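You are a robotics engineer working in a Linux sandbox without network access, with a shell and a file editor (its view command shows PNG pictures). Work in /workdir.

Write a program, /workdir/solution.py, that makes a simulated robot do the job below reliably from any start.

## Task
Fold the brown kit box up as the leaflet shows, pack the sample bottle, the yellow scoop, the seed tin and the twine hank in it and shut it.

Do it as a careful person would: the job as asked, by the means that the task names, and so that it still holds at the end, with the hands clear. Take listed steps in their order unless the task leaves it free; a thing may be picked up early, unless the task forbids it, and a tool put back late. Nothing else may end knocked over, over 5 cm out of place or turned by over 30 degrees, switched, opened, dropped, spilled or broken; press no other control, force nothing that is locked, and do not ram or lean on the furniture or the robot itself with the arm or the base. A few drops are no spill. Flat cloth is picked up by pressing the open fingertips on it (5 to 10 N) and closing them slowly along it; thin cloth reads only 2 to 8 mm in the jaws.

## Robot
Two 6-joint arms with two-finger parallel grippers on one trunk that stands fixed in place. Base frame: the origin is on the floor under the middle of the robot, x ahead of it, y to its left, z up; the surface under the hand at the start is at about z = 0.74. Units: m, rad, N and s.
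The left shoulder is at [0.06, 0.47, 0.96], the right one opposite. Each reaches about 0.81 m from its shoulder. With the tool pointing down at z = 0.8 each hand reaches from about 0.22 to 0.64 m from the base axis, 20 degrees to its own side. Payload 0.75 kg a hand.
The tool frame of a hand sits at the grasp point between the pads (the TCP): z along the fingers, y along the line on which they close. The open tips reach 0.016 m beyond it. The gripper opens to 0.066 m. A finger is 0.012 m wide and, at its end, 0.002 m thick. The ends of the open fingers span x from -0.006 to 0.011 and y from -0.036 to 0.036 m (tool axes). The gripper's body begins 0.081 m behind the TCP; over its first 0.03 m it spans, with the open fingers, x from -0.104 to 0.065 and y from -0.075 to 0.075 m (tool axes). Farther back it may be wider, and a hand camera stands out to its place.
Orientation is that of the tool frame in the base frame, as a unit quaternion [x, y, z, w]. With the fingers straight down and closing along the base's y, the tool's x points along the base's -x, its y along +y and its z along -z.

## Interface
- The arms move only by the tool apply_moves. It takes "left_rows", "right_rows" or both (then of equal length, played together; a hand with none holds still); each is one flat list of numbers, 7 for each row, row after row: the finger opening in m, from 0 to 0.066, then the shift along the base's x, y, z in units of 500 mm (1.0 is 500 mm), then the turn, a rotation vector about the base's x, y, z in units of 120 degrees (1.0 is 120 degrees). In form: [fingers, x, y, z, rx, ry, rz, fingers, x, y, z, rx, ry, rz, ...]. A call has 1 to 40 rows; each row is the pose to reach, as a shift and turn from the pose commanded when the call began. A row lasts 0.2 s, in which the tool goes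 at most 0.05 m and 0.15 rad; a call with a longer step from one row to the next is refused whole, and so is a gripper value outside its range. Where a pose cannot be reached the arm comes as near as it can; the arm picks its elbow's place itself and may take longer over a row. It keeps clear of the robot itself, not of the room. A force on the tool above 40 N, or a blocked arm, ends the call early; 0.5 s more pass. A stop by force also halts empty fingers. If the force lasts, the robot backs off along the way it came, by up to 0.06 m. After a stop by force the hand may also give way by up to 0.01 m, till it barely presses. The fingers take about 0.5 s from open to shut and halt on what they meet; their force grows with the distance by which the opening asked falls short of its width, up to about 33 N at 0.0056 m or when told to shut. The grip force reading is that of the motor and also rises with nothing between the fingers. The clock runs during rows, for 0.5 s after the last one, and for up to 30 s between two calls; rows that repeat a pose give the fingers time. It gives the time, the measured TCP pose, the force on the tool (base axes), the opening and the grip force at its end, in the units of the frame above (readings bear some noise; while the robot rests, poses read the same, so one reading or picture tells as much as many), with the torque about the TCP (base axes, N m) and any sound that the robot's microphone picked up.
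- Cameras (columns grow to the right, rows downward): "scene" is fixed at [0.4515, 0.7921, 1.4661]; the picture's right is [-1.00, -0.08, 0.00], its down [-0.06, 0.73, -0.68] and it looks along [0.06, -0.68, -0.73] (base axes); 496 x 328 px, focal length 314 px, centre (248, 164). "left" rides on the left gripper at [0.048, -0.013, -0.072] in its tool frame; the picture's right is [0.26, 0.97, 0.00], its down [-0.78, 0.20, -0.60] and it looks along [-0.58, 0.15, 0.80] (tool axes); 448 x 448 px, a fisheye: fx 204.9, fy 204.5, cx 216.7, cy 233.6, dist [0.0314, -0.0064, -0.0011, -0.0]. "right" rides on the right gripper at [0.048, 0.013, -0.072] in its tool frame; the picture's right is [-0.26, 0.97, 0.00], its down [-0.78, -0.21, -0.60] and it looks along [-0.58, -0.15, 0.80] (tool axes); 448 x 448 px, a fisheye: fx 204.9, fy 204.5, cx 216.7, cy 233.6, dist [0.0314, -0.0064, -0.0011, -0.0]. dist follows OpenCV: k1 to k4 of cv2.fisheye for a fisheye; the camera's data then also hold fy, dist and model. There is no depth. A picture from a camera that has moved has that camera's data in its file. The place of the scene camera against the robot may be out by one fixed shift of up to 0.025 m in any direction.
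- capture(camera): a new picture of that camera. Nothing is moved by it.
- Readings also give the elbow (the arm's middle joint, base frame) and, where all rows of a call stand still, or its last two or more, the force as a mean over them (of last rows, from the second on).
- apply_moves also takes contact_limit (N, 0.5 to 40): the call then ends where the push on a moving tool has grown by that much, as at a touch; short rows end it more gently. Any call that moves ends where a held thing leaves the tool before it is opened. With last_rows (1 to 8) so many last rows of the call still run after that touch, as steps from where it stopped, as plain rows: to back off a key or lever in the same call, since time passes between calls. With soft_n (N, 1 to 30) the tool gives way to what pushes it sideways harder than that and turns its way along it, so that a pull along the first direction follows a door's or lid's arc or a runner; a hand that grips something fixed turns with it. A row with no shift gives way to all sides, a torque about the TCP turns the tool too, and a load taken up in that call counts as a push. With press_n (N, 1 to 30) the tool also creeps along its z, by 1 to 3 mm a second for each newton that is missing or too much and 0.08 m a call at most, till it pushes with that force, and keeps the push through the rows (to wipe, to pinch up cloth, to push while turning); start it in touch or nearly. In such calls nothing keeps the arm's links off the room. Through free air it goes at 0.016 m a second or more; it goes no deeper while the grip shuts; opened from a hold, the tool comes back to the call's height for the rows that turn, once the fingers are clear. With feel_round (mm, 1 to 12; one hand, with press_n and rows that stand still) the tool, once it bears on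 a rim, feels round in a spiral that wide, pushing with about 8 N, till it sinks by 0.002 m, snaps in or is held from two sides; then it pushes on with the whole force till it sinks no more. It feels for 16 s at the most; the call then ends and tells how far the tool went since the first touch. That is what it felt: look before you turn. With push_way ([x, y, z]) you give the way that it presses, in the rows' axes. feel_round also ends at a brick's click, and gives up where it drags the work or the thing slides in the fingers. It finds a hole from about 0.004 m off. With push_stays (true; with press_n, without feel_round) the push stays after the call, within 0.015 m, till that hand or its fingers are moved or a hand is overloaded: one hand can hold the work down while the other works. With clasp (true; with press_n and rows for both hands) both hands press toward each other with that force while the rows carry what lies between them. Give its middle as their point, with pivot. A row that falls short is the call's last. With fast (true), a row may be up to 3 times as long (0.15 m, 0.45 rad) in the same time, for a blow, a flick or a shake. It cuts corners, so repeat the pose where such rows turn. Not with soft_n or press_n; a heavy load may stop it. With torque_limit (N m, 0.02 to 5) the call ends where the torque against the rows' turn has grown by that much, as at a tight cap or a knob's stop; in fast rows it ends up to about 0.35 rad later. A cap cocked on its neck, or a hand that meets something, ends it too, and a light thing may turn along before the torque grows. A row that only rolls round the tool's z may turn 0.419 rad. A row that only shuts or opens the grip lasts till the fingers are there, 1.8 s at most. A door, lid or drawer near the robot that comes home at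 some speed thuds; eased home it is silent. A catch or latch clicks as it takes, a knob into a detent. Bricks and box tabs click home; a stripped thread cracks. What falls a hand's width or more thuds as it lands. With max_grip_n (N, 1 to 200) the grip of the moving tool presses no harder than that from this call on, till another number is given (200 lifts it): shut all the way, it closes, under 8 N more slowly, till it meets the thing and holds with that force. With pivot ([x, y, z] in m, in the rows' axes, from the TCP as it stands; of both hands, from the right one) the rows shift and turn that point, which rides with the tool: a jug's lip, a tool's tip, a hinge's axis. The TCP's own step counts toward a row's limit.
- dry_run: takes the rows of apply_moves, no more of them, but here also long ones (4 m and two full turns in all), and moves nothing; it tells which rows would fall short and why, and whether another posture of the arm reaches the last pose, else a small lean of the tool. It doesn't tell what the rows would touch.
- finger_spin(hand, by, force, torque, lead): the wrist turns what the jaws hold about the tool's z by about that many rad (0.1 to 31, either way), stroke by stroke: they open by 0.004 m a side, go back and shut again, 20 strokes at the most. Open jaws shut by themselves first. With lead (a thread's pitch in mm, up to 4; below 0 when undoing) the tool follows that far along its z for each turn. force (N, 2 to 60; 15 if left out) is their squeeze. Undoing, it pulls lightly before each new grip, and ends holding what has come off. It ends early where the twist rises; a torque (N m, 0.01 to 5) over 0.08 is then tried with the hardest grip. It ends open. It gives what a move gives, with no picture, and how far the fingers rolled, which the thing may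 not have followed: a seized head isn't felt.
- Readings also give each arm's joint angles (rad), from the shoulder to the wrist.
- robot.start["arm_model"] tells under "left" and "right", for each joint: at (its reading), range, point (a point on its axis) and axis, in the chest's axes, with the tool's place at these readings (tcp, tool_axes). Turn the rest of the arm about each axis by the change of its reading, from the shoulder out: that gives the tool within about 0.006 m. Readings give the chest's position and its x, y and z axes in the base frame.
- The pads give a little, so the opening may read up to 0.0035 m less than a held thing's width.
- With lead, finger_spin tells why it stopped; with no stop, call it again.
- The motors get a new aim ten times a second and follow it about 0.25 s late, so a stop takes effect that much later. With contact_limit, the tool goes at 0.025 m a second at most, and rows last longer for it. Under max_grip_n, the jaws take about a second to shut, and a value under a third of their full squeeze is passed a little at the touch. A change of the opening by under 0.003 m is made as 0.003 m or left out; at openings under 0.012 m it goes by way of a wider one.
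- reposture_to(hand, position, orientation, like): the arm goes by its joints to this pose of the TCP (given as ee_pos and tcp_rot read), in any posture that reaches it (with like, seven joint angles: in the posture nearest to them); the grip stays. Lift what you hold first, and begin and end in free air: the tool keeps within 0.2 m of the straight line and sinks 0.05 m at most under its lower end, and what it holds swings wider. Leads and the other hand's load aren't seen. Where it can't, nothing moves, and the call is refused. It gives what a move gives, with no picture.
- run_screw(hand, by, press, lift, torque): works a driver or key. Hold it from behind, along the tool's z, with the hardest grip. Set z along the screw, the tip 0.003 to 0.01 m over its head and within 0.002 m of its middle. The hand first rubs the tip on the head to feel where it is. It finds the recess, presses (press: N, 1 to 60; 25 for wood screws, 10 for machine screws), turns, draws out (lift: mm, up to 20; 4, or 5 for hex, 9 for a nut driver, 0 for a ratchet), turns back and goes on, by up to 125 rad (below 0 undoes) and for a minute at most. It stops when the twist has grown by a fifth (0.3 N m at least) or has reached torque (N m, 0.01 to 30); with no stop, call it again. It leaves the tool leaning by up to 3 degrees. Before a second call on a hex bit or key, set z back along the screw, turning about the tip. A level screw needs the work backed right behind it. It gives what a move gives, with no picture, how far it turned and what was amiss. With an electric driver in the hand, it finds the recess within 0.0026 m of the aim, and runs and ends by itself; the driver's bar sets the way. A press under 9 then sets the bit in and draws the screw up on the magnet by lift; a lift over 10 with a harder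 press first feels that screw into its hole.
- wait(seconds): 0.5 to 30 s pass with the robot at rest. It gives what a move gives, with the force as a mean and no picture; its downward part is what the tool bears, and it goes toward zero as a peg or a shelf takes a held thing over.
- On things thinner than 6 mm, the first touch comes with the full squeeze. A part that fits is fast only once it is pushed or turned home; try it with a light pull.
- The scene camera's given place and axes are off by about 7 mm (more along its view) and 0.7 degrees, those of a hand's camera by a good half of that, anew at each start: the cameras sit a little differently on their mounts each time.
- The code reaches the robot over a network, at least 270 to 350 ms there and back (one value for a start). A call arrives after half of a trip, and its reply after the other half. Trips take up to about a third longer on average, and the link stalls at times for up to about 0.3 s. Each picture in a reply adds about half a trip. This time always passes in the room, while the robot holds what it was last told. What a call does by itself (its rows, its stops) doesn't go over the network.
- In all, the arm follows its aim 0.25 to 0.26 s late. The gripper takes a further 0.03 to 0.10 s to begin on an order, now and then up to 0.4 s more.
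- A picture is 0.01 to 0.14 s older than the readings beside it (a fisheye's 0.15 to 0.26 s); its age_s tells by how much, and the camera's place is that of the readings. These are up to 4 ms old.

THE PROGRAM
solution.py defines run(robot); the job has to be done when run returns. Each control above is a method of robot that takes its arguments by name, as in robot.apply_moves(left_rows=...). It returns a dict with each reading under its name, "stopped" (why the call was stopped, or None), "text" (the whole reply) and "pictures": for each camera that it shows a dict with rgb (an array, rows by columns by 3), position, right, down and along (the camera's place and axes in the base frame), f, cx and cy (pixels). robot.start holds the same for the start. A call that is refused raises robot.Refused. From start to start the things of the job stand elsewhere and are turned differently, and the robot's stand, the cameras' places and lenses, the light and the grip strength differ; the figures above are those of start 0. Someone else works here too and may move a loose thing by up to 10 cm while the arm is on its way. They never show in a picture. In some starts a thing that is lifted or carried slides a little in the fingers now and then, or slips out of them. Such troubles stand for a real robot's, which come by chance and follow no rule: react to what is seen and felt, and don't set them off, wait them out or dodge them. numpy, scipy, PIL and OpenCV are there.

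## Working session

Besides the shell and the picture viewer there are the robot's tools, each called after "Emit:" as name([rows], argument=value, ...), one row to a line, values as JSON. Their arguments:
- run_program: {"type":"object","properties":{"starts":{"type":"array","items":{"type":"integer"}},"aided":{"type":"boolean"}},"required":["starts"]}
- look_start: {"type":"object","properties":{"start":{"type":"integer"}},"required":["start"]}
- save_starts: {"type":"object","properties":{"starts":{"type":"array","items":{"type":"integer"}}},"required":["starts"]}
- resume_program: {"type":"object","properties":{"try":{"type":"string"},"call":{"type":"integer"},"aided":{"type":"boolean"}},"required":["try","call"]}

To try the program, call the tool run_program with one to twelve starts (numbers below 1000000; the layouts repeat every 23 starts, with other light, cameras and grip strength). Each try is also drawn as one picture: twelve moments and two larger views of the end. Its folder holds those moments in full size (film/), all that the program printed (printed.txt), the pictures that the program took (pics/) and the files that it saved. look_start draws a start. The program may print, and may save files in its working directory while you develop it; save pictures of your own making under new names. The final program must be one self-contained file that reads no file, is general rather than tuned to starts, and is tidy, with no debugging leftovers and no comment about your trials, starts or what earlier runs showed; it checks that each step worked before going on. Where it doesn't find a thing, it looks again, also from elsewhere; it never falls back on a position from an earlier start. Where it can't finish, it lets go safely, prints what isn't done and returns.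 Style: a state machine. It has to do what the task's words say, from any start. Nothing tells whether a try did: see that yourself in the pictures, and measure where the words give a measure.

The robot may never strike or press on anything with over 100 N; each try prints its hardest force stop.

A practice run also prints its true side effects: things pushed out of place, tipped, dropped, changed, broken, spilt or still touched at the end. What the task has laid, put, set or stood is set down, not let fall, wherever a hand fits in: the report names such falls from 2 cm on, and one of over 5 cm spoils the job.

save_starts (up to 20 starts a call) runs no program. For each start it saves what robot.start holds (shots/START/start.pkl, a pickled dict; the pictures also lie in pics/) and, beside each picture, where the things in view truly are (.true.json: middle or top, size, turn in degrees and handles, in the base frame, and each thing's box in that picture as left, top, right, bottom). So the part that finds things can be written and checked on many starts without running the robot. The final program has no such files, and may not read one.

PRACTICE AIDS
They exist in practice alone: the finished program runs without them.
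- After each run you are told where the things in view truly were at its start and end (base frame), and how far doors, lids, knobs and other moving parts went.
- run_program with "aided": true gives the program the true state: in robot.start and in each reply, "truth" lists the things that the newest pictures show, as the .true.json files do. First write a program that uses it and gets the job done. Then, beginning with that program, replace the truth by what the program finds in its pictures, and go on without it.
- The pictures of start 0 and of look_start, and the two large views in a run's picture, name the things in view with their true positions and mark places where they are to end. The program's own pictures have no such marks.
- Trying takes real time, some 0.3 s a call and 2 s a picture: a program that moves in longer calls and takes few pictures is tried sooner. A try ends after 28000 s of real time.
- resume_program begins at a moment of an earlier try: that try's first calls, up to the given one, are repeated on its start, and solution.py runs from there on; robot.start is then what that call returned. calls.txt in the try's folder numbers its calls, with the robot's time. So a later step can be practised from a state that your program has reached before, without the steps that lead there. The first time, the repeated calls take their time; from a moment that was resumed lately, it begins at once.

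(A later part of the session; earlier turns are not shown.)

```bash
cd /workdir && cat src/c_cell.py
```

```text
# ------------------------------------------------------------------------------------------------ the work place
NEARBY, ANYWHERE = (24, 10, 4), (130, 50, 10)  # searches for the box: reach, turn and step
INNER, MIDDLE, OUTER = -1, 0, 1


class Section:
    """The upright plane across a crease, in which the jaws close: u runs outward from the crease, and z up. The
    camera's side of the hand faces one way or the other along the crease; a tilt leans the hand's top inward."""

    def __init__(self, at, out, facing, centre, yaw):
        self.at, self.local_out, self.facing = at, out, facing
        self.place(centre, yaw)

    def place(self, centre, yaw):
        origin, out = centre + spin(yaw) * complex(*self.at), spin(yaw) * complex(*self.local_out)
        self.origin, self.out = np.array([origin.real, origin.imag, TABLE]), np.array([out.real, out.imag, 0])
        self.along = cross(UP, self.out) * self.facing

    def follow(self, box):
        self.place(box.centre, box.yaw)

    def aim(self, point, tilt, gap, tip=INNER, grip=None, down=0, inward=0, rows=1, bear=None):
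        """Puts a fingertip on the point (u, z) when the jaws are `gap` apart, and pushes with it, or with the point
        `bear` between the two tips."""
        R = tool_axes(self.along, self.out * sin(tilt) - UP * cos(tilt))
        on, through = (TIPS + [0, self.facing * side * gap / 2, 0] for side in (tip, tip if bear is None else bear))
        return aim_at(self.origin + self.out * point[0] + UP * point[1], R, on, gap if grip is None else grip, rows,
                      -UP * down - self.out * inward, through)

    def tips(self, arm):
        """Where the inner and the outer fingertip are."""
        return [np.array([(p - self.origin) @ self.out, p[2] - self.origin[2]]) for p in arm.fingertips()[::self.facing]]

    def tilt(self, arm):
        z = arm.pose()[1][:, 2]
        return bearing((-z[2], z @ self.out))


class Cell(Rig):
    """The robot together with what it knows of the things before it."""

    def __init__(self, robot):
        super().__init__(robot)
        self.box, self.board, self.mounts = Box(), None, {}

    def view(self, arm):
        view = View(arm, self.robot.capture(camera=arm.name)['pictures'][arm.name])
        if arm not in self.mounts:
            self.mounts[arm] = view.mount_error()
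        view.lever = view.lever + self.mounts[arm]
        return view

    def look(self, *arms, search=NEARBY):
        self.box.observe([self.view(arm) for arm in arms], search)
        for arm in arms:
            arm.correct(*self.box.errors(arm, self.box.x))

    def headroom(self):
        """The height at which a hand passes over the box."""
        return TABLE + max(85, self.box.rim()[:, 2].max() + 38)

    def clear_height(self, arm):
        """The same, but lower for a hand that is on the near side of the lid."""
        behind = self.box.local(arm.aim.p)[1] > 60 and arm is self.left
        return self.headroom() if behind else TABLE + 95

    def off_board(self, points):
        """How far points lie outside the goods board; under 0 on it."""
        local = (points - self.board.centre) / spin(self.board.yaw)
        return np.maximum(abs(local.real) - 125, abs(local.imag) - 95)

    def section(self, at, out, path):
        """The section of a crease, facing the way in which the left hand best follows a path on it."""
        return self.left.easiest([Section(at, out, facing, self.box.centre, self.box.yaw) for facing in (1, -1)], path)

    def approach(self, arm, aim):
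        """Goes to an aim that is worked out from the box's place, looks, and goes again if the box is elsewhere."""
        for _ in range(3):
            arm.travel(aim(), self.headroom())
            self.look(arm)
            if np.linalg.norm(aim().p - arm.aim.p) < 20:
                return
        raise Trouble('the box does not stay where it is')

    def overlook(self, arm, centre):
        """Takes a hand high up, to where its camera has a good view of a place."""
        way = centre - complex(*arm.shoulder[:2])
        spot = complex(*arm.shoulder[:2]) + way / abs(way) * np.clip(abs(way) - 40, 300, 480)
        height = max(930, self.headroom() if arm is self.left else 0)
        arm.travel(Aim(np.array([spot.real, spot.imag, height]), about_z(np.angle(way)) @ DOWNWARD, OPEN), height)

    def take_over(self, arm):
        """Gets the other hand out of the way, if it is near the middle."""
        other = self.left if arm is self.right else self.right
        if other.aim.p[1] * -other.side < 290:
            self.park(other)

    def survey(self, search=ANYWHERE):
        """Finds the box from high above, from up to three places."""
        box, left = self.box, self.left
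        middle = box.centre + spin(box.yaw) * 40j
        for aside in (0, -50 + 80j, 40 - 70j):
            self.overlook(left, middle + aside)
            try:
                box.loosen([0, 1, 5], [8, 8, 4])
                return self.look(left, search=search)
            except Lost:
                for name in list(PANELS)[1:]:
                    if box[name] > 10 and name != 'top' and name not in box.doubts:
                        box.loosen([6 + NUMBER[name]], 8)
        raise Lost('the box is not to be found')

    def park(self, arm):
        self.rise(arm)
        arm.reposture(Aim(np.array([330, -310.0 * arm.side, 970]), DOWNWARD))

    def rise(self, arm):
        """Lets go and lifts a hand clear; a slanting hand rights itself on the way as far as it has to."""
        if arm is self.right:
            self.pin = None
        p, R = arm.aim.p, arm.aim.R
        upright = turned(cross(R[:, 2], -UP) * 0.3) @ R
        back = unit((arm.shoulder - p) * [1, 1, 0])
        for way in ([Aim(p, R, min(OPEN, arm.gap + 22), 4), Aim(np.r_[p[:2], max(p[2], self.headroom())], R)],
                    [Aim(p + UP * 15, R, min(OPEN, arm.gap + 22), 3),
                     Aim(np.r_[(p + back * 40)[:2], max(p[2], self.headroom())], upright)]):
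            if arm.margin(way) > -0.03:
                return arm.go(*way, HOLD, speed=16, grip_n=FULL_GRIP)
        arm.reposture(Aim(np.r_[(p + back * 60)[:2], p[2] + 130], about_z(math.atan2(-back[1], -back[0])) @ DOWNWARD))

    # The right hand holds the card down, leaning toward its shoulder for reach.
    def slanted(self, point, tilt, down=0, up=0, rows=1):
        away = unit((point - self.right.shoulder) * [1, 1, 0])
        R = tool_axes(-away * cos(tilt) - UP * sin(tilt), away * sin(tilt) - UP * cos(tilt))
        return aim_at(point + UP * up, R, TIPS + [5.1, 0, 0], 30, rows, -UP * down)

    def hold_down(self, spot, tilt):
        if self.pin:
            return
        right, box = self.right, self.box
        if right not in self.mounts:
            right.go(Aim(grip=OPEN))
            self.view(right)
        right.reposture(self.slanted(box.world(spot), tilt, up=70))
        right.go(self.slanted(box.world(spot), tilt, up=40), HOLD)
        self.look(right)
        point = box.world(spot)
        pin = self.slanted(point, tilt, down=13.5, rows=4)
        right.go(self.slanted(point, tilt, up=40), self.slanted(point, tilt), pin, Aim(rows=3), speed=12)
        self.pin = pin
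        if np.linalg.norm(right.pose()[0] - pin.p) > 16:
            self.let_go()
            raise Trouble('the right hand missed the card')

    def let_go(self):
        if self.pin:
            self.right.go(self.pin._replace(load=np.zeros(6)))
            self.park(self.right)

    # Moving the box to where the hands can work on it.
    def has_room(self, centres, yaws):
        rim = self.box.rim()[::2]
        points = centres[:, None] + spin(yaws)[:, None] * (rim[:, 0] + 1j * rim[:, 1])
        return ((points.real.max(1) < 660) & (points.real.min(1) > 200) & (points.imag.min(1) > 20)
                & (self.off_board(points).min(1) > 14))

    def drag(self, to):
        """Slides the flat blank under two fingertips."""
        left, box = self.left, self.box
        cut = self.section((0, 0), (1, 0), lambda cut: [cut.aim((0, 3), 0, 40, MIDDLE)])

        def touch(z, **how):
            cut.follow(box)
            return cut.aim((0, z), 0, 40, MIDDLE, **how)

        self.approach(left, lambda: touch(45))
        press, way = touch(3, down=6, rows=2), np.array([(to - box.centre).real, (to - box.centre).imag, 0])
        left.go(touch(15), touch(3), press, press._replace(p=press.p + way + unit(way) * 8), HOLD, speed=16)
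        left.go(Aim(press.p + way, press.R, rows=2), Aim(press.p + way + UP * 70, press.R, OPEN), HOLD)
        box.moved(to, box.yaw, 8)
        self.look(left)

    def sweep(self, to, yaw):
        """The places by which the box slides and turns to a new one, keeping off the board and the far side."""
        box, rim = self.box, self.box.rim()
        rim = rim[:, 0] + 1j * rim[:, 1]
        start, end = box.centre + spin(box.yaw) * 50j, to + spin(yaw) * 50j
        places = []
        for f in np.linspace(0, 1, max(3, int(abs(yaw - box.yaw) / 10), int(abs(to - box.centre) / 25)) + 1):
            turn = box.yaw + (yaw - box.yaw) * f
            centre = start + (end - start) * f - spin(turn) * 50j
            if 0 < f < 1:
                centre -= max(0, (centre + spin(turn) * rim).real.max() - 660)
                while self.off_board(centre + spin(turn) * rim).min() < 14:
                    centre += 5j
            places.append((centre, turn))
        return places

    def plan_carry(self, to, yaw):
        """The side wall to take the box by, as a function that gives the hand's aims, and the places on the way."""
        places, plans = self.sweep(to, yaw), []
        for name, facing, lean in product(SIDES, (1, -1), (0.7, 0.2)):
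            def hold(place, height, gap, rows=1, panel=PANELS[name], facing=facing, angle=self.box[name], lean=lean):
                cut = Section((panel.hinge[0], 25), panel.out, facing, *place)
                return cut.aim(heading(angle) * height + [0, 1.5], (angle - 90) * lean, gap, MIDDLE, rows=rows)
            if self.box[name] > 60:
                path = [hold(places[0], 62, 0), *(hold(place, 20, 0) for place in places), hold(places[-1], 62, 0)]
                if min(aim.p[0] for aim in path) > 280 and self.left.margin(path) > 0.08:
                    rolls = [self.left.joints_for(aim)[5] for aim in (path[0], path[-1])]
                    plans.append((max(np.abs(rolls)) + 0.3 * abs(rolls[0] - self.left.q[5]) - lean, hold))
        return (min(plans, key=lambda plan: plan[0])[1], places) if plans else None

    def carry(self, hold, places):
        left, box = self.left, self.box
        self.approach(left, lambda: hold((box.centre, box.yaw), 62, 36))
        here = box.centre, box.yaw
        if abs(box.centre - places[0][0]) > 30:
            raise Trouble('the box has been moved')
        left.go(hold(here, 20, 36), hold(here, 20, 0, 3), HOLD, speed=12)
        if not 0.5 < left.gap < 6:
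            raise Trouble('the side wall is not in the jaws')
        box.moved(*places[-1], 6)
        left.go(hold(here, 20, 0, 2), *(hold(place, 20, 0) for place in places[1:]), Aim(rows=1),
                hold(places[-1], 20, 36, 3), hold(places[-1], 62, 36), HOLD, speed=22)
        self.look(left)

    def bring(self, to, yaw):
        """Slides the box to a place, turning it by way of another where the wrist cannot do it at once."""
        box = self.box
        for _ in range(4):
            turn = wrap(yaw - box.yaw)
            if abs(turn) < 6 and abs(box.centre - to) < 14:
                return
            self.let_go()
            turns = turn, turn - math.copysign(360, turn)
            stages = [(to, t) for t in turns] + [(complex(x, y), t / 2) for t in turns
                                                 for x in (440, 400, 480) for y in (360, 320, 400)]
            plan = next(filter(None, (self.plan_carry(centre, box.yaw + t) for centre, t in stages)), None)
            if plan is None:
                break
            self.carry(*plan)
        raise Trouble('the box cannot be brought into place')

    def station(self, centre, yaw, spot):
        """The free place nearest to a given one at which the right hand reaches a spot of the box."""
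        x, y, turn = (a.ravel() for a in np.meshgrid(np.arange(-60, 61, 10), np.arange(-20, 91, 5), np.arange(-15, 16, 5)))
        centres, yaws = centre + x + 1j * y, yaw + turn
        reach = abs(centres + spin(yaws) * complex(*spot[:2]) - complex(*self.right.shoulder[:2]))
        cost = np.hypot(x, y) + 2 * abs(turn) + 4 * (reach - 712).clip(0) + 1e3 * ~self.has_room(centres, yaws)
        return centres[cost.argmin()], yaws[cost.argmin()]
```

```bash
cd /workdir && cat src/d_fold.py
```

```text
# ------------------------------------------------------------------------------------------------ folding
SIDES, WINGS = ('right side', 'left side'), ('right wing', 'left wing')
FRONT_EARS, BACK_EARS = ('right front ear', 'left front ear'), ('right back ear', 'left back ear')

# A fold's crease and length; the squeeze, the inward push and the angle to bend it to, each for the first lift and
# for later ones; the angle that it should keep, and how far from the crease the fingertip presses at most.
Fold = namedtuple('Fold', 'hinge out length squeeze inward end keep far')
FOLDS = {'inner': Fold((0, -109.5), (0, -1), 46.5, (14, 6), (9, 3), (55, 102), 38, 20),
         'front': Fold((0, -66.5), (0, -1), 46, (16, 10), (9, 6), (42, 88), 35, 26),
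         'flap': Fold((30, 232.5), (0, 1), 35, (17, 7), (9, 6), (46, 92), 36, 40),
         **{n: Fold(PANELS[n].hinge, PANELS[n].out, 43.5, (12, 6), (4, 5), (42, 140), 62, 26) for n in SIDES},
         **{n: Fold(PANELS[n].hinge, PANELS[n].out, 34.2, (12, 6), (4, 5), (42, 164), 85, 38) for n in WINGS}}


def bend(box, name):
    """A fold's angle; the inner wall's counts with that of the narrow wall top on which it hangs."""
    return box[name] + (box['top'] if name == 'inner' else 0)


def kept(angle):
    """The angle that a crease springs back to."""
    return max(0, 0.58 * angle - 6.5)


def stepped(openings, last):
    """The jaws only make steps of over 3 mm, so an opening is kept till the next differs by that much."""
    out = []
    for opening in openings:
        last = opening if abs(opening - last) > 3.1 else last
        out.append(last)
    return out


def pinch_reach(cut):
    return [cut.aim((-u, z), tilt, gap) for u, z, tilt, gap in
            ((18, 60, 0, 66), (18, 3, -3, 66), (18, 3, 18, 58), (22, 3, 34, 48), (45, 3, 50, 28))]


def ease(cell, centres, yaws, name):
    """How well the left arm works at a fold, for boxes at these places: up to 1, and under 0 where it cannot."""
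    fold, shoulder = FOLDS[name], complex(*cell.left.shoulder[:2])
    hinge, out = centres + spin(yaws) * complex(*fold.hinge), spin(yaws) * complex(*fold.out)
    edge, wrist, radius = hinge + out * (fold.length + 4), hinge - out * 170, abs(hinge - shoulder)
    across = np.degrees(abs(np.angle(out / (hinge - shoulder))))
    return np.min([(radius - 300) / 90, (560 - radius) / 70, (hinge.real - 310) / 20, (545 - hinge.imag) / 20,
                   (across - 52) / 35, 0.3 + (165 - across) / 45, (edge.real - 305) / 15, (545 - edge.imag) / 15,
                   (575 - abs(wrist - shoulder)) / 70, (abs(wrist - shoulder) - 240) / 50, (wrist.real - 270) / 30,
                   (660 - wrist.real) / 30, np.ones_like(radius)], 0)


def arrange(cell, names):
    """Moves the box, if need be, to where one of these folds can be worked well, and tells which."""
    box = cell.box
    has_wall = max(box[side] for side in SIDES) > 60

    def margin(name, centre, yaw):
        cuts = (Section(*FOLDS[name][:2], facing, centre, yaw) for facing in (1, -1))
        return max(cell.left.margin(pinch_reach(cut)) for cut in cuts)

    x, y, turn = (a.ravel() for a in np.meshgrid(np.arange(330, 570, 10), np.arange(160, 530, 10),
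                                                 np.arange(-175, 176, 5) if has_wall else 0))
    centres, yaws = np.r_[box.centre, x + 1j * y], box.yaw + np.r_[0, turn]
    eases = np.array([ease(cell, centres, yaws, name) for name in names])
    merit = eases.max(0) + 0.3 * (eases.min(0) > 0.6) - abs(yaws - box.yaw) / 600 - abs(centres - box.centre) / 1000
    merit[0] += 0.4 if has_wall or max(box[side] for side in SIDES) < 8 else 1
    order = np.argsort(-merit)[:12000]
    order = order[(order == 0) | cell.has_room(centres[order], yaws[order])]
    for k in [*order[:150], *order[150:6000:15], 0]:
        name = names[eases[:, k].argmax()]
        if margin(name, centres[k], yaws[k]) < (0.14 if k else 0.06):
            continue
        if k and has_wall:
            plan = cell.plan_carry(centres[k], yaws[k])
            if plan is None:
                continue
            cell.carry(*plan)
        elif k:
            cell.drag(centres[k])
        return name
    raise Trouble('no place where the fold can be reached')


class Pinch:
    """Folds a panel up with the left hand: one fingertip presses on the card inside the crease, the other finger
    bites the panel's edge, and the hand rolls about the first."""
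    Row = namedtuple('Row', 'angle tilt gap')
    FLAT = 9
    levels = {}  # for each fold, the tilt at which the outer fingertip just skims the table

    def __init__(self, cell, name):
        self.cell, self.hand, self.box, self.name, self.fold = cell, cell.left, cell.box, name, FOLDS[name]
        self.cut = cell.section(*self.fold[:2], pinch_reach)
        self.depth, self.tilt, self.rows = 0, self.levels.setdefault(name, -3.0), []

    @property
    def angle(self):
        return bend(self.box, self.name)

    def outline(self, angle):
        """The panel's outer face; the front wall's includes the wall top."""
        links = [(43, angle), (7, angle + self.box['top'])] if self.name == 'front' else [(self.fold.length, angle)]
        joint, points = np.array([0, 1.5]), []
        for length, a in links:
            points += [joint + heading(a) * s + heading(a - 90) * 1.5 for s in np.linspace(0, length, int(length) + 2)]
            joint = joint + heading(a) * length
        return np.array(points)

    def room(self, far):
        return min(OPEN - 2.7 - self.outline(min(self.angle, 90))[:, 0].max(), far)

    def row(self, angle, tilt):
        face = self.outline(angle) + [self.depth, -3]
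        touched = face @ heading(tilt + 90) > -0.3
        touched[-1] = True
        return self.Row(angle, tilt, (face @ heading(tilt))[touched].max())

    def lean(self, angle, bite):
        """The tilt at which the panel's edge lies so far up the outer finger."""
        edge = self.outline(min(angle, 110))[-1] + [self.depth, -3]
        tilt = bearing(edge) - math.degrees(math.asin(min(bite / np.linalg.norm(edge), 1))) + max(0, angle - 110) * 0.6
        return min(tilt, 50, max(12, bearing(self.outline(angle)[-10] + [self.depth, -3])) if angle > 100 else 50)

    def aim(self, tilt, gap, z=3, **how):
        return self.cut.aim((-self.depth, z), tilt, gap, **how)

    def hover(self, far):
        hand, box, level = self.hand, self.box, self.levels[self.name]

        def above():
            self.cut.follow(box)
            self.depth, height = self.room(far), max(25, self.outline(self.angle)[-1, 1] + 15)
            if self.name == 'front':
                edge = wall_point(box['front'], box['top'], box['inner'], 42)
                self.depth, height = min(self.depth, 58 - max(edge[0], 0)), max(edge[1] + 25, 70)
            return self.aim(level, OPEN, height)

        self.cell.approach(hand, above)
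        way = [above(), self.aim(level, OPEN, 9 + 21 * sin(self.angle) * (self.name == 'front'))]
        self.depth = self.room(far)
        hand.go(*way, self.aim(level, OPEN, 8, rows=1 + 3 * (self.name == 'front')), speed=14)

    def land(self, far):
        self.cut.follow(self.box)
        self.depth, self.tilt = self.room(far), self.levels[self.name]
        self.hand.go(self.aim(self.tilt, OPEN, 8), self.aim(self.tilt, OPEN), self.aim(self.tilt, OPEN, down=16, rows=2),
                     Aim(rows=3), speed=8)
        self.cell.look(self.hand)
        self.cut.follow(self.box)
        u, z = self.cut.tips(self.hand)[0]
        if abs(z - 3) > 6 or u > -5:
            raise Trouble('the fingertip missed the card')
        self.depth, self.rows = -u, []
        self.anchor(OPEN, 23)

    def anchor(self, gap, press):
        """Takes the inner fingertip's place as the pivot, and trims the height by the force it presses with. Where the
        fingertip has drifted across the crease, it has taken the box along."""
        hand, cut, before = self.hand, self.cut, self.cut.origin
        planned = hand.aim.p + hand.aim.R @ (TIPS - [0, cut.facing * gap / 2, 0])
        excess = hand.force[2] - press
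        trim = np.clip((excess - np.clip(excess, -2, 2)) / 1.3, -4, 4)
        cut.origin = np.r_[(hand.fingertips()[::cut.facing][0] + cut.out * self.depth)[:2], planned[2] - 3 + trim]
        if self.rows and not self.cell.pin:
            self.box.moved(self.box.centre + complex(*(cut.origin - before)[:2]), self.box.yaw, 3)

    def bite(self):
        """Shuts on a panel that lies nearly flat, raising the outer fingertip off the table till the squeeze builds.
        Tells whether the bite is deep; if not, the tilt to begin with is changed."""
        flat, squeezes = self.angle < 2.5, []
        gap = self.depth + self.outline(max(self.angle, 0))[:, 0].max()
        grip = min(gap, OPEN - 2.5) + 0.3
        while len(squeezes) < 5:
            grip -= 3.1
            self.hand.go(self.aim(self.tilt, gap, grip=grip, down=16, inward=self.fold.inward[0]), HOLD)
            squeezes.append(self.hand.squeeze)
            if squeezes[-1] > (9.5 if flat else 4):
                break
            self.tilt += 0.45 if squeezes[-1] < 5 else 0.15
        crept = max(0, gap - self.hand.gap - 1 - squeezes[-1] / 15)
        self.depth -= crept
        if flat and self.name != 'front' and (squeezes[0] > 5.5 or len(squeezes) == 5):
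            self.levels[self.name] = np.clip(self.levels[self.name] - 1 if squeezes[0] > 5.5 else self.tilt - 1.1, -7, 1)
            return False
        return True

    def roll_up(self, start, angles):
        """Rolls through these angles, the jaws asked to shut further than the panel lets them."""
        fold, (first, bite, extra) = self.fold, start
        rows = [self.row(a, self.lean(a, bite + np.clip((a - 55) * 0.12, 0, max(0, 14 - bite)))
                         + extra * max(0, 1 - (a - first) / 70)) for a in angles]
        deep = first > self.FLAT
        grips = stepped([min(row.gap - (np.interp(row.angle, [65, 100], [6, 3]) if deep else 11), self.hand.aim.grip)
                         for row in rows], self.hand.aim.grip)
        downs = np.interp(angles, [35, 60, 90], [16, 15, 12])
        aims = [self.aim(row.tilt, row.gap, grip=grip, down=down, inward=np.interp(row.angle, [130, 160], [fold.inward[deep], 1]))
                for row, grip, down in zip(rows, grips, downs)]
        self.hand.go(aims[0], *([] if self.rows else [Aim(rows=1 + 2 * deep)]), *aims[1:], grip_n=fold.squeeze[deep])
        self.rows += rows
        self.anchor(rows[-1].gap, downs[-1] + 7)

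    def lift(self):
        """Bends the panel as far as its bite allows: a flat one only so far that it can be taken deeper next time."""
        first = max(0, float(self.angle))
        bite = self.outline(first)[-1, 1]
        start = first, bite, max(self.tilt - self.lean(first, bite), -20) if first < 60 else 0
        end = self.fold.end[first > self.FLAT]
        angles = [first - 2.5 * (first > 12)]
        while angles[-1] < end:
            angles.append(min(end, angles[-1] + (2.5 if angles[-1] < min(first + 25, 50) else 4.5 if angles[-1] < 70 else 7)))
        for stage in np.split(angles[1:], np.searchsorted(angles[1:], [a for a in (22, 56, 85, 115) if first + 8 < a < end - 12])):
            self.roll_up(start, stage)
            if first <= self.FLAT and self.hand.squeeze < 3 and stage[-1] < end:
                self.rows = []
                break
        return first > self.FLAT

    def lower(self):
        """Lets the panel back slowly, for one that snaps back loses its fold; then opens."""
        tilt, gap = self.cut.tilt(self.hand), self.hand.gap
        rows = [row for row in self.rows if not self.hand.unsure or row.tilt < tilt - 1]
        rest = kept(rows[-1].angle) if rows else 0
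        rows = [row for row in rows[-2::-1] if row.angle > rest - 2]
        rows = [row for k, row in enumerate(rows) if row.angle > 70 or row.angle < rest + 8 or k % 2]
        grips = stepped([max(row.gap - 3, gap - 4) for row in rows], self.hand.aim.grip)
        way = [self.aim(row.tilt, row.gap, grip=grip, down=8, inward=np.clip((row.angle - rest) / 4, 0, 2))
               for row, grip in zip(rows, grips)]
        tilt, gap = rows[-1][1:] if rows else (tilt, gap)
        level = self.levels[self.name]
        self.hand.go(*way, self.aim(tilt, gap, grip=gap + 5, down=4, rows=2),
                     self.aim(max(level, tilt - 8), min(OPEN, gap + 16), 6, rows=2),
                     self.aim(level, OPEN, 8, rows=2), *([HOLD] if rest < 30 else []), grip_n=FULL_GRIP)
        self.box.doubt(self.name, 0 if rest < 70 else 10, max(rest + 20, self.angle + 5))
        self.box.loosen([0, 1, 5], [4, 4, 2])
        return rest

    def leave(self):
        height = self.outline(90)[-1, 1] + 18 + 42 * (self.name == 'front')
        self.hand.go(self.aim(0, OPEN, height), self.cut.aim((-55, height + 65), 0, OPEN, MIDDLE), HOLD, speed=35)
        self.cell.look(self.hand)

    def fold_up(self):
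        self.hover(self.fold.far)
        for _ in range(6):
            self.land(self.fold.far)
            if self.angle <= self.FLAT and not self.bite():
                gap = self.hand.gap
                self.hand.go(self.aim(self.tilt, gap, grip=gap + 3, rows=2), self.aim(self.tilt, gap, 9, grip=gap + 3),
                             self.aim(self.levels[self.name], OPEN, 9, rows=2))
                continue
            try:
                done = self.lift()
            except Stopped:
                done = True
            self.lower()
            if done or self.hand.unsure:
                break
            self.cell.look(self.hand)
        self.leave()

    def press_flat(self, hardest):
        """Bends a side wall right over and presses it down, so that it springs back only as far as upright."""
        hand, cut = self.hand, self.cut
        self.hover(54)
        self.land(54)
        first, down = self.angle, 15
        if first < self.fold.keep - 8:
            self.lower()
            self.leave()
            return False
        rows = [self.row(a, min(self.tilt + (a - first + 3) * 0.9, 46)) for a in np.linspace(first - 3, 135, 12)]
        last = rows[-1]

        def pressing(angle, force, rows):
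            point = tip + lever * (heading(angle) - heading(135))
            return cut.aim(point, np.interp(angle, [135, 142], [42, 16]), last.gap, OUTER, down=force,
                           inward=0.3 * force, rows=rows)

        try:
            for part in (rows[:6], rows[6:]):
                grips = stepped([row.gap - 1.5 for row in part], hand.aim.grip)
                hand.go(*(self.aim(row.tilt, row.gap, grip=grip, down=11, inward=2) for row, grip in zip(part, grips)))
                self.rows += part
                self.anchor(part[-1].gap, 17)
            hand.go(HOLD)
        except Stopped:
            self.lower()
            self.leave()
            return False
        tip = cut.tips(hand)[1]
        lever = (tip - [0, 1.5]) @ heading(135)
        try:
            for angle in (143, 148, 151, 153, 154):
                hand.go(pressing(angle, down, 4), HOLD, turn=0.09)
                felt = np.linalg.norm(hand.force)
                if felt > hardest:
                    break
                down += min(8, (hardest + 3 - felt) * 0.8)
        except Stopped:
            pass
        hand.go(pressing(146, 10, 3), pressing(138, 6, 2), self.aim(last.tilt, last.gap, down=8, inward=2, rows=2), turn=0.09)
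        self.rows.append(self.Row(152, 0, 0))
        self.lower()
        for ear in ('front ear', 'back ear'):
            self.box.doubt(self.name.replace('side', ear), -40, 5)
        self.leave()
        return True


def turn_ear(cell, name):
    """Takes an ear of an upright side by its faces and turns it well past square, so that it stays square."""
    hand, box = cell.left, cell.box
    sx, sy = np.sign(PANELS[name].hinge)
    first, side = box[name], box[PANELS[name].parent]

    def aim(angle, facing, grip, up=0, rows=1):
        along = np.array([-sx * sin(angle), sy * cos(angle), 0])
        lean = 38 / math.tan(math.radians(np.interp(angle, [min(first, 69), 70], [side, 89])))
        point = box.world(np.array([sx * (101.5 + lean), sy * 63.3, 29 + up]) + along * 35)
        return aim_at(point, tool_axes(facing * box.direction(along), -UP), grip=grip, rows=rows)

    def farthest(facing):
        angles = np.arange(first, 164, 4)
        margins = [hand.margin([aim(a, facing, 0) for a in np.linspace(first, end, 5)]) for end in angles]
        return max([-99] + [a for a, margin in zip(angles, margins) if margin > 0.05])

    facing = max((1, -1), key=farthest)
    end = min(163, farthest(facing) + 2)
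    if end < first + 20:
        raise Trouble('the ear is out of the wrist\'s reach')
    hand.travel(aim(first, facing, 26, 35), cell.headroom())
    cell.look(hand)
    first, rest = box[name], kept(end) + 3.5
    hand.go(aim(first, facing, 26, 35), aim(first, facing, 26), aim(first, facing, 0, rows=2), Aim(rows=3), speed=16, grip_n=12)
    if not 0.8 < hand.gap < 7:
        raise Trouble('the ear is not in the jaws')
    box.doubt(name, first, rest + 20)
    there, back = (np.linspace(a, b, int(abs(b - a) / 8) + 2) for a, b in ((first, end), (end, rest)))
    hand.go(*(aim(a, facing, 0) for a in there), HOLD, turn=0.14)
    hand.go(*(aim(a, facing, 0) for a in back), aim(rest, facing, 20, rows=3), aim(rest, facing, 20, 35), HOLD,
            turn=0.14, grip_n=FULL_GRIP)
    cell.look(hand)


def wall_point(front, top, inner, s):
    """A point on the inner wall's outer face, s from its crease, in the front wall's section."""
    whole = front + top + inner
    return [0, 1.5] + heading(front) * 43 + heading(front + top) * 7 + heading(whole) * s + heading(whole - 90) * 1.5


ROLLED = {'front': 89, 'top': 80, 'inner': 98}


class RollOver:
    """Stands the front wall up with the outer fingertip, sweeps the inner wall over the ears with the other, and
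    brings its tabs home."""

    def __init__(self, cell):
        self.cell, self.hand, self.box = cell, cell.left, cell.box
        self.cut = cell.section((0, -66.5), (0, -1), lambda cut: [
            cut.aim(point, tilt, gap, OUTER) for point, tilt, gap in (((50, 95), 0, 66), ((3, 38), -60, 50), ((2, 5), 3, 10))])
        self.inward, self.down = 7, 2.5

    def aim(self, point, tilt, gap, bear=OUTER, more_in=0, more_down=0, **how):
        return self.cut.aim(point, tilt, gap, OUTER, inward=self.inward + more_in, down=self.down + more_down, bear=bear, **how)

    def trim(self, point, tilt, gap, bear=OUTER):
        """Corrects the pushes by how the wall stands and by the fingertip's height."""
        tip = self.cut.tips(self.hand)[1]
        self.inward += np.clip(0.45 * (87 - bearing(tip - [1.5, 1.5])), -3, 3)
        self.down += np.clip(0.6 * (tip[1] - point[1]), -4, 4)
        self.hand.go(self.aim(point, tilt, gap, bear))

    def sweep(self):
        hand, box, cut, aim = self.hand, self.box, self.cut, self.aim

        def outside(z):
            cut.follow(box)
            reach = [wall_point(box['front'], box['top'], box['inner'], s)[0] for s in (0, 40)]
            return cut.aim((max(43 * cos(box['front']) + 2, *reach) + 8, z), 0, OPEN, OUTER)

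        self.cell.approach(hand, lambda: outside(100))
        low = 43 * sin(box['front']) - 7
        hand.go(outside(100), outside(low))
        touch = cut.aim((low / math.tan(math.radians(box['front'])) + 3, low), 0, OPEN, OUTER, inward=1)
        hand.go(touch, aim((3, 37), 0, OPEN, rows=8), HOLD, speed=8)
        self.trim((3, 37), 0, OPEN)
        hand.go(aim((3, 38), -60, OPEN), HOLD)
        self.trim((3, 38), -60, OPEN)
        hand.go(aim((3, 38), -60, 38, rows=3))
        self.inward, self.down = self.inward - 1, self.down + 4
        hand.go(aim((3, 37), -35, 38, more_down=-2), aim((2.2, 36), -16, 39, 0), HOLD, speed=8)
        self.trim((2.2, 36), -16, 39, 0)
        self.inward, self.down = self.inward - 2, self.down + 2
        hand.go(aim((2.2, 32), -6, 35, -0.4), aim((2.2, 26), 0, 29, -0.6, rows=3), HOLD, speed=8)
        self.trim((2.2, 26), 0, 29, -0.6)
        hand.go(aim((2.2, 21), 2, 20, -0.6, -1, grip=17, rows=3), aim((2.2, 19), 3, 11, -0.4, -2, -1, grip=0, rows=4), HOLD,
                grip_n=FULL_GRIP)

    def squeeze_home(self):
        """The tabs stand on the base short of their slots: a squeeze at the wall's foot pushes them in."""
        def aim(z, tilt, gap, inward, down, bear=-0.4, **how):
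            return self.cut.aim((2.2, z), tilt, gap, OUTER, inward=inward, down=down, bear=bear, **how)

        self.hand.go(aim(self.cut.tips(self.hand)[1][1], 2, 27, 3, 2, rows=4), aim(3, 2, 27, 3, 12, rows=4), HOLD)
        self.hand.go(aim(3, 3, 27, 2, 5, rows=2), aim(3, 3, 18, -3, 3, grip=13, rows=3),
                     aim(3, 4, 10, -6, 3, INNER, grip=0, rows=4), HOLD)

    def seat(self):
        """The tabs hang over their slots: one fingertip holds the inner wall while the other presses on the ridge."""
        hand, cut, clicks = self.hand, self.cut, self.cell.clicks
        u, z = cut.tips(hand)[0]

        def aim(way, swing, rise, lean, gap=OPEN, outward=8, down=1, back=0, up=0, rows=1):
            level = cos(swing) * cut.out + sin(swing) * way * cut.along
            normal = sin(swing) * cut.out - cos(swing) * way * cut.along
            jaws, square = cos(rise) * level + sin(rise) * UP, sin(rise) * level - cos(rise) * UP
            x = cos(lean) * normal - sin(lean) * square
            low = cut.origin + (u - back) * cut.out + (z + up) * UP - 5.1 * way * cut.along
            high, R = low + gap * jaws - 5.1 * x, tool_axes(-way * x, cos(lean) * square + sin(lean) * normal)
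            p, hold, press = high - jaws * gap / 2 - R @ TIPS, (outward + down / 6) * cut.out, -down * (UP + cut.out / 6)
            return Aim(p, R, gap, rows, np.r_[hold + press, cross(low - p, hold) + cross(high - p, press)])

        over, on = (math.degrees(math.asin((height - z) / OPEN)) for height in (58, 49))
        swing = [(0, 0, 0), (0, 20, 0), (10, over - 3, 2), (30, over, 7), (50, over, 12), (66, over, 16), (76, over, 19)]
        way = max((1, -1), key=lambda way: hand.margin([aim(way, *angles) for angles in swing + [(84, 30, 19)]]))
        hand.go(aim(way, 0, 0, 0, 9, rows=2), aim(way, 0, 0, 0, rows=8), HOLD)
        hand.go(*(aim(way, *angles) for angles in swing[1:]), HOLD)
        turn = 76 + np.clip((cut.tips(hand)[1][0] + 3.5) / 0.9, -12, 12)
        hand.go(aim(way, turn, over, 19), HOLD)
        try:
            for down in (8, 20, 30):
                if self.cell.clicks == clicks:
                    hand.go(aim(way, turn, on, 19, down=down, up=-down / 12, rows=3), HOLD)
        except Stopped:
            pass
        hand.go(aim(way, turn, on + 2, 19, outward=2, down=0, rows=4), aim(way, turn, over, 19, OPEN, 0, 0, 25, rows=3),
                aim(way, turn, 20, 0, OPEN, 0, 0, 25, 60), HOLD)

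    def roll(self):
        hand, box, clicks = self.hand, self.box, self.cell.clicks
        try:
            self.sweep()
            if hand.gap > 13:
                self.squeeze_home()
            elif self.cell.clicks == clicks:
                self.seat()
            if hand.gap < 40:
                p, R = hand.pose()
                hand.go(Aim(p, R, 30, 4), Aim(p + UP * 20, R, 50, 3))
        finally:
            box.doubt('inner', 45, 130)
            sprung = [dict(choice, front=a) for choice in box.doubts['inner'][::3] for a in (38, 46, 54, 62)]
            box.doubts = {'front': [ROLLED] + sprung * (self.cell.clicks == clicks)}
            box.loosen([0, 1, 5], [5, 5, 2])
        hand.travel(self.cut.aim((-15, 110), 0, OPEN, MIDDLE), self.cell.headroom())
        self.cell.look(hand)


def press_ridge(cell):
    """Presses on the rolled front wall till its tabs click."""
    hand, box, clicks = cell.left, cell.box, cell.clicks
    cut = cell.section((0, -63), (1, 0), lambda cut: [cut.aim((0, 46), 0, OPEN, MIDDLE)])

    def on(z, **how):
        cut.follow(box)
        return cut.aim((0, z), 0, OPEN, MIDDLE, **how)

    cell.approach(hand, lambda: on(85))
    hand.go(on(60), on(47, down=4), speed=10)
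    try:
        for down in (12, 20, 27):
            if cell.clicks == clicks:
                hand.go(on(46, down=down, rows=2), HOLD)
    except Stopped:
        pass
    hand.go(on(48, rows=3), on(90), HOLD)
    cell.look(hand)
```

```bash
cd /workdir && cat src/g_job.py; cat src/z_dev.py; cat mk.sh; cat dev/s_goods.py
```

```text
# ------------------------------------------------------------------------------------------------ the job
FLAP_SPOT, RIDGE_SPOT = (0, 250, 3), (30, -63, 46)  # where the right hand holds the box


class Job:
    """A state machine. Each state looks whether its step is done; if so it names the next state, else it works at the
    step once more and names itself. After trouble the hands are freed, the box is found again and the state goes on."""
    PATIENCE = 14

    def __init__(self, robot):
        self.cell = Cell(robot)
        self.box, self.packer = self.cell.box, Packer(self.cell)
        self.visits, self.tries = Counter(), Counter()
        self.clicks_before_roll = 0

    def find_things(self):
        """find the blank and the goods board"""
        cell = self.cell
        cell.right.reposture(Aim(np.array([330, -310.0, 970]), DOWNWARD))
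        cell.left.reposture(Aim(np.array([400, 260.0, 950]), about_z(-0.4) @ DOWNWARD))
        cell.look(cell.left, search=(170, 180, 14))
        cell.board = find_board(cell)
        return self.raise_sides

    def raise_sides(self):
        """fold both sides up"""
        box = self.box
        low = [name for name in SIDES if box[name] < (84 if self.tries[name] < 2 else 81) or not self.tries[name]]
        if not low:
            return self.turn_front_ears
        begun = [name for name in low if box[name] > 8]
        name = arrange(self.cell, begun or low)
        if box[name] < FOLDS[name].keep:
            Pinch(self.cell, name).fold_up()
        elif Pinch(self.cell, name).press_flat(33 + 4 * self.tries[name]):
            self.tries[name] += 1
        return self.raise_sides

    def hold_by_flap(self):
        if not self.cell.pin:
            self.cell.bring(*self.cell.station(440 + 345j, 156, FLAP_SPOT))
            self.cell.hold_down(FLAP_SPOT, 38)

    def turn_ears(self, ears):
        """Works on the first ear that is not in yet, and tells whether there was one."""
        out = [name for name in ears if self.box[name] < (79 if self.tries[name] < 3 else 70)]
        if out:
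            self.hold_by_flap()
            self.tries[out[0]] += 1
            turn_ear(self.cell, out[0])
        return bool(out)

    def turn_front_ears(self):
        """fold the front ears in"""
        return self.turn_front_ears if self.turn_ears(FRONT_EARS) else self.raise_front

    def raise_front(self):
        """fold the front wall up"""
        if self.box['front'] >= FOLDS['front'].keep:
            return self.roll_over
        self.hold_by_flap()
        creased = bend(self.box, 'inner') >= FOLDS['inner'].keep or self.box['front'] > 10
        Pinch(self.cell, 'front' if creased else 'inner').fold_up()
        return self.raise_front

    def roll_over(self):
        """roll the inner wall over the ears till its tabs click"""
        cell, box = self.cell, self.box
        if box['front'] > 76:
            if cell.clicks > self.clicks_before_roll or self.tries['ridge'] > 2:
                return self.turn_back_ears
            self.tries['ridge'] += 1
            press_ridge(cell)
        elif box['front'] < FOLDS['front'].keep - 4:
            return self.raise_front
        else:
            self.hold_by_flap()
            self.clicks_before_roll = cell.clicks
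            RollOver(cell).roll()
        return self.roll_over

    def turn_back_ears(self):
        """fold the back ears in"""
        return None

    def pack(self):
        """pack the goods"""
        if len(self.packer.packed) < len(GOODS):
            self.packer.move_one()
            return self.pack
        return None

    def recover(self, trouble):
        cell = self.cell
        for _ in range(3):
            try:
                cell.rise(cell.left)
                if isinstance(trouble, Lost):
                    cell.let_go()
                return cell.survey()
            except Trouble as again:
                trouble = again

    def run(self):
        state = self.find_things
        while state:
            self.visits[state.__name__] += 1
            if self.visits[state.__name__] > self.PATIENCE:
                print(f'Not done: could not {state.__doc__}, nor what follows it.')
                break
            try:
                state = state()
            except Trouble as trouble:
                self.recover(trouble)
        for arm in (self.cell.left, self.cell.right):
            try:
                self.cell.park(arm)
            except Trouble:
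                print(f'The {arm.name} hand could not be parked.')


def run(robot):
    Job(robot).run()


# ---- dev shim
import pickle,sys,time,traceback
np.set_printoptions(precision=1,suppress=True,linewidth=200)
_O=open('out.txt','w');_D=open('det.txt','w');LOG=[];TRUE={};SAID={};OPT={}
def det(*a,**k): print(*a,file=_D,flush=True,**k)
def log(*a): det(*a);print(*a,file=_O,flush=True)
TR={'front':'front wall','top':'wall top','inner':'inner wall','back':'back wall','lid':'lid','flap':'lid flap',**{n:n.replace('wing','lid wing') for n in PANELS if ' ' in n}}
def short(k): return ''.join(w[0] for w in k.split()) if ' ' in k else {'front':'F','top':'T','inner':'I','back':'B','lid':'L'}.get(k,k)
def take(r):
    names=[t['name'] for t in r.get('truth') or []]
    for t in r.get('truth') or []: TRUE[t['name'].replace('brown kit box ','')]=t
    if 'brown kit box' not in names and 'brown kit box inside top' in names:
        t=TRUE['inside top'];y=np.radians(t['yaw']);TRUE['brown kit box']=dict(centre=[t['centre'][0]+0.0015*np.sin(y),t['centre'][1]-0.0015*np.cos(y),0],yaw=t['yaw'],tilt=t.get('tilt',0))
class Tap:
    def __init__(s,r): s.r=r;s.n=0;s.start=r.start;s.Refused=r.Refused;take(r.start)
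    def __getattr__(s,k):
        def f(**a):
            if CELL[0].reply['clock']>OPT.get('cap',1700): raise SystemError('time cap')
            s.n+=1;r=getattr(s.r,k)(**a);take(r);s.last=r
            for l in r['text'].split('\n'):
                if not l.startswith(('clock','left','right','chest','stops so')) and k!='capture': (det if 'held thing' in l else log)('  !',l[:90])
            return r
        return f
def who(): return next(f.name for f in traceback.extract_stack()[::-1] if f.name not in('who','go','move','_move','look','glance','_observe','observe','travel','approach','_w'))
_view=Cell.view
def _v(s,arm):
    v=_view(s,arm);v.rec=dict(cam=arm.name,pic=v.lens,last={k:x for k,x in s.reply.items() if k not in('pictures','truth','text')},truth=s.robot.last.get('truth'),tag=who(),mount=s.mounts[arm],n=s.robot.n);LOG.append(v.rec);return v
Cell.view=_v
_obs=Box.observe
def truth(): return {k:TRUE[w]['now'] for k,w in TR.items() if w in TRUE}
def _observe(s,views,search,rocking=False):
    rec=views[0].rec;rec.update(tag=who(),x0=s.x.copy(),P0=s.P.copy(),doubts=dict(s.doubts),search=search,rocking=rocking,count=len(views),seen={a.name:p for a,p in s.seen_from.items()});t0=time.process_time();msg=''
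    try: _obs(s,views,search,rocking)
    except Lost: msg='LOST';raise
    finally:
        rec['x']=s.x.copy();now=truth();b=TRUE.get('brown kit box');e=''
        if b:
            d=s.centre-complex(*b['centre'][:2])*1000;e=f"d{d.real:.0f},{d.imag:.0f},{wrap(s.yaw-b['yaw']):.0f} t{b['tilt']}"
        else: now={k:s[k] for k in TR}
        ch=[f'{short(k)}={a:.0f}'+(f'({s[k]-a:+.0f})' if abs(s[k]-a)>3.5 else '') for k,a in now.items() if abs(a-SAID.get(k,0))>2.5 or abs(s[k]-a)>6];SAID.update(now)
        det(f" #{len(LOG)-1} {rec['tag']} {msg} {s.centre.real:.0f},{s.centre.imag:.0f},{wrap(s.yaw):.0f} {e}",*ch,f'{time.process_time()-t0:.1f}s')
Box.observe=_observe
_mv=Rig.move
def _move(s,paths,**k):
    try: _mv(s,paths,**k)
    finally:
        for a in paths:
            if who() in OPT.get('quiet',()): continue
            tips=[s.box.local(p) for p in a.fingertips()];e=a.pose()[0]-a.aim.p
            det(f"   c{s.robot.n} {who()} {a.name[0]}",*[','.join(f'{x:.0f}' for x in t) for t in tips],f"e{np.linalg.norm(e):.0f} F{np.linalg.norm(a.reading('contact_force')):.0f}/{a.reading('contact_force')[2]:.0f} g{a.gap:.1f}/{a.aim.grip:.0f}/{a.squeeze:.0f}")
Rig.move=_move
def wrapped(owner,name):
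    f=getattr(owner,name) if owner else globals()[name]
    def _w(*a,**k):
        c=CELL[0];t0=c.reply['clock'];n0=c.robot.n;before=dict(SAID);msg=''
        try: return f(*a,**k)
        except Trouble as t: msg=f'TROUBLE {t}'[:60];raise
        finally:
            what=getattr(a[0],'name','') or ' '.join(x for x in a[1:] if isinstance(x,str))
            if name in('fold_up','press_flat'): r=a[0].cut.origin-c.left.shoulder;what+=f' psi{abs(wrap(bearing(r)-bearing(a[0].cut.out))):.0f} r{np.hypot(*r[:2]):.0f}'
            if name=='put': what+=' '+a[2].name[0]+str(tuple(a[3])).replace(' ','')
            if name!='search' or c.robot.n>n0: log(f"{name} {what} c{n0} t{t0:.0f}+{c.reply['clock']-t0:.0f}",*[f'{short(k)}={x:.0f}'+(f'({c.box[k]-x:+.0f})' if abs(c.box[k]-x)>3.5 else '') for k,x in SAID.items() if abs(x-before.get(k,0))>2.5],msg)
    setattr(owner,name,_w) if owner else globals().__setitem__(name,_w)
for o,n in ((Pinch,'fold_up'),(Pinch,'press_flat'),(None,'turn_ear'),(RollOver,'roll'),(None,'press_ridge'),(Cell,'carry'),(Cell,'drag'),(Cell,'hold_down'),(Cell,'survey'),(Packer,'put'),(Packer,'search')): wrapped(o,n)
_rec=Job.recover
def _recover(s,t): log('RECOVER',str(t)[:50]);_rec(s,t)
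Job.recover=_recover
CELL=[]
def good_err(name,place):
    t=TRUE.get(name)
    if not t: return ''
    d=(place.centre-complex(*t['centre'][:2])*1000);return f"d{d.real:.0f},{d.imag:.0f},{wrap(place.yaw-t['yaw']):.0f} z{t['centre'][2]*1000:.0f} t{t.get('tilt')}"
_find=Thing.find
def _w(s,view,eye,near,reach,turn=180):
    l,p=_find(s,view,eye,near,reach,turn);name=next((n for n,g in GOODS.items() if g is s),'goods board')
    view.rec.setdefault('finds',[]).append((name,eye,tuple(near),reach,turn,l,tuple(p)));det(f" #{len(LOG)-1} {who()} {name[-6:]} {l:.2f} {p.centre.real:.0f},{p.centre.imag:.0f},{p.yaw:.0f},{p.floor:.0f} r{reach}",good_err(name,p));return l,p
Thing.find=_w
def inbox():
    b=TRUE.get('brown kit box');out=[]
    for n in GOODS:
        if n in TRUE and b:
            t=TRUE[n];d=(complex(*t['centre'][:2])-complex(*b['centre'][:2]))*1000/spin(b['yaw']);out.append(f"{n[-4:]}:{d.real:.0f},{d.imag:.0f},{t['centre'][2]*1000-740:.0f},{wrap(2*(t['yaw']-b['yaw']))/2:.0f}")
    return ' '.join(out)
def setup(job): pass
def run(robot):
    job=Job(Tap(robot));CELL.append(job.cell)
    try: setup(job);job.run()
    except Exception: log(traceback.format_exc()[-700:])
    log('end',f"t{job.cell.reply['clock']:.0f}",*[f'{short(k)}={x:.0f}' for k,x in SAID.items() if abs(x)>3],inbox())
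    pickle.dump(LOG,open('log.pkl','wb'))
cd /workdir; cat src/[a-g]_*.py src/z_dev.py "$@" > solution.py
def setup(job):
    OPT['cap']=420
    def raise_sides():
        """x"""
        c=job.cell;to=430+340j-spin(job.box.yaw)*50j
        if abs(job.box.centre-to)>25: c.drag(to)
        return job.pack
    job.raise_sides=raise_sides
```

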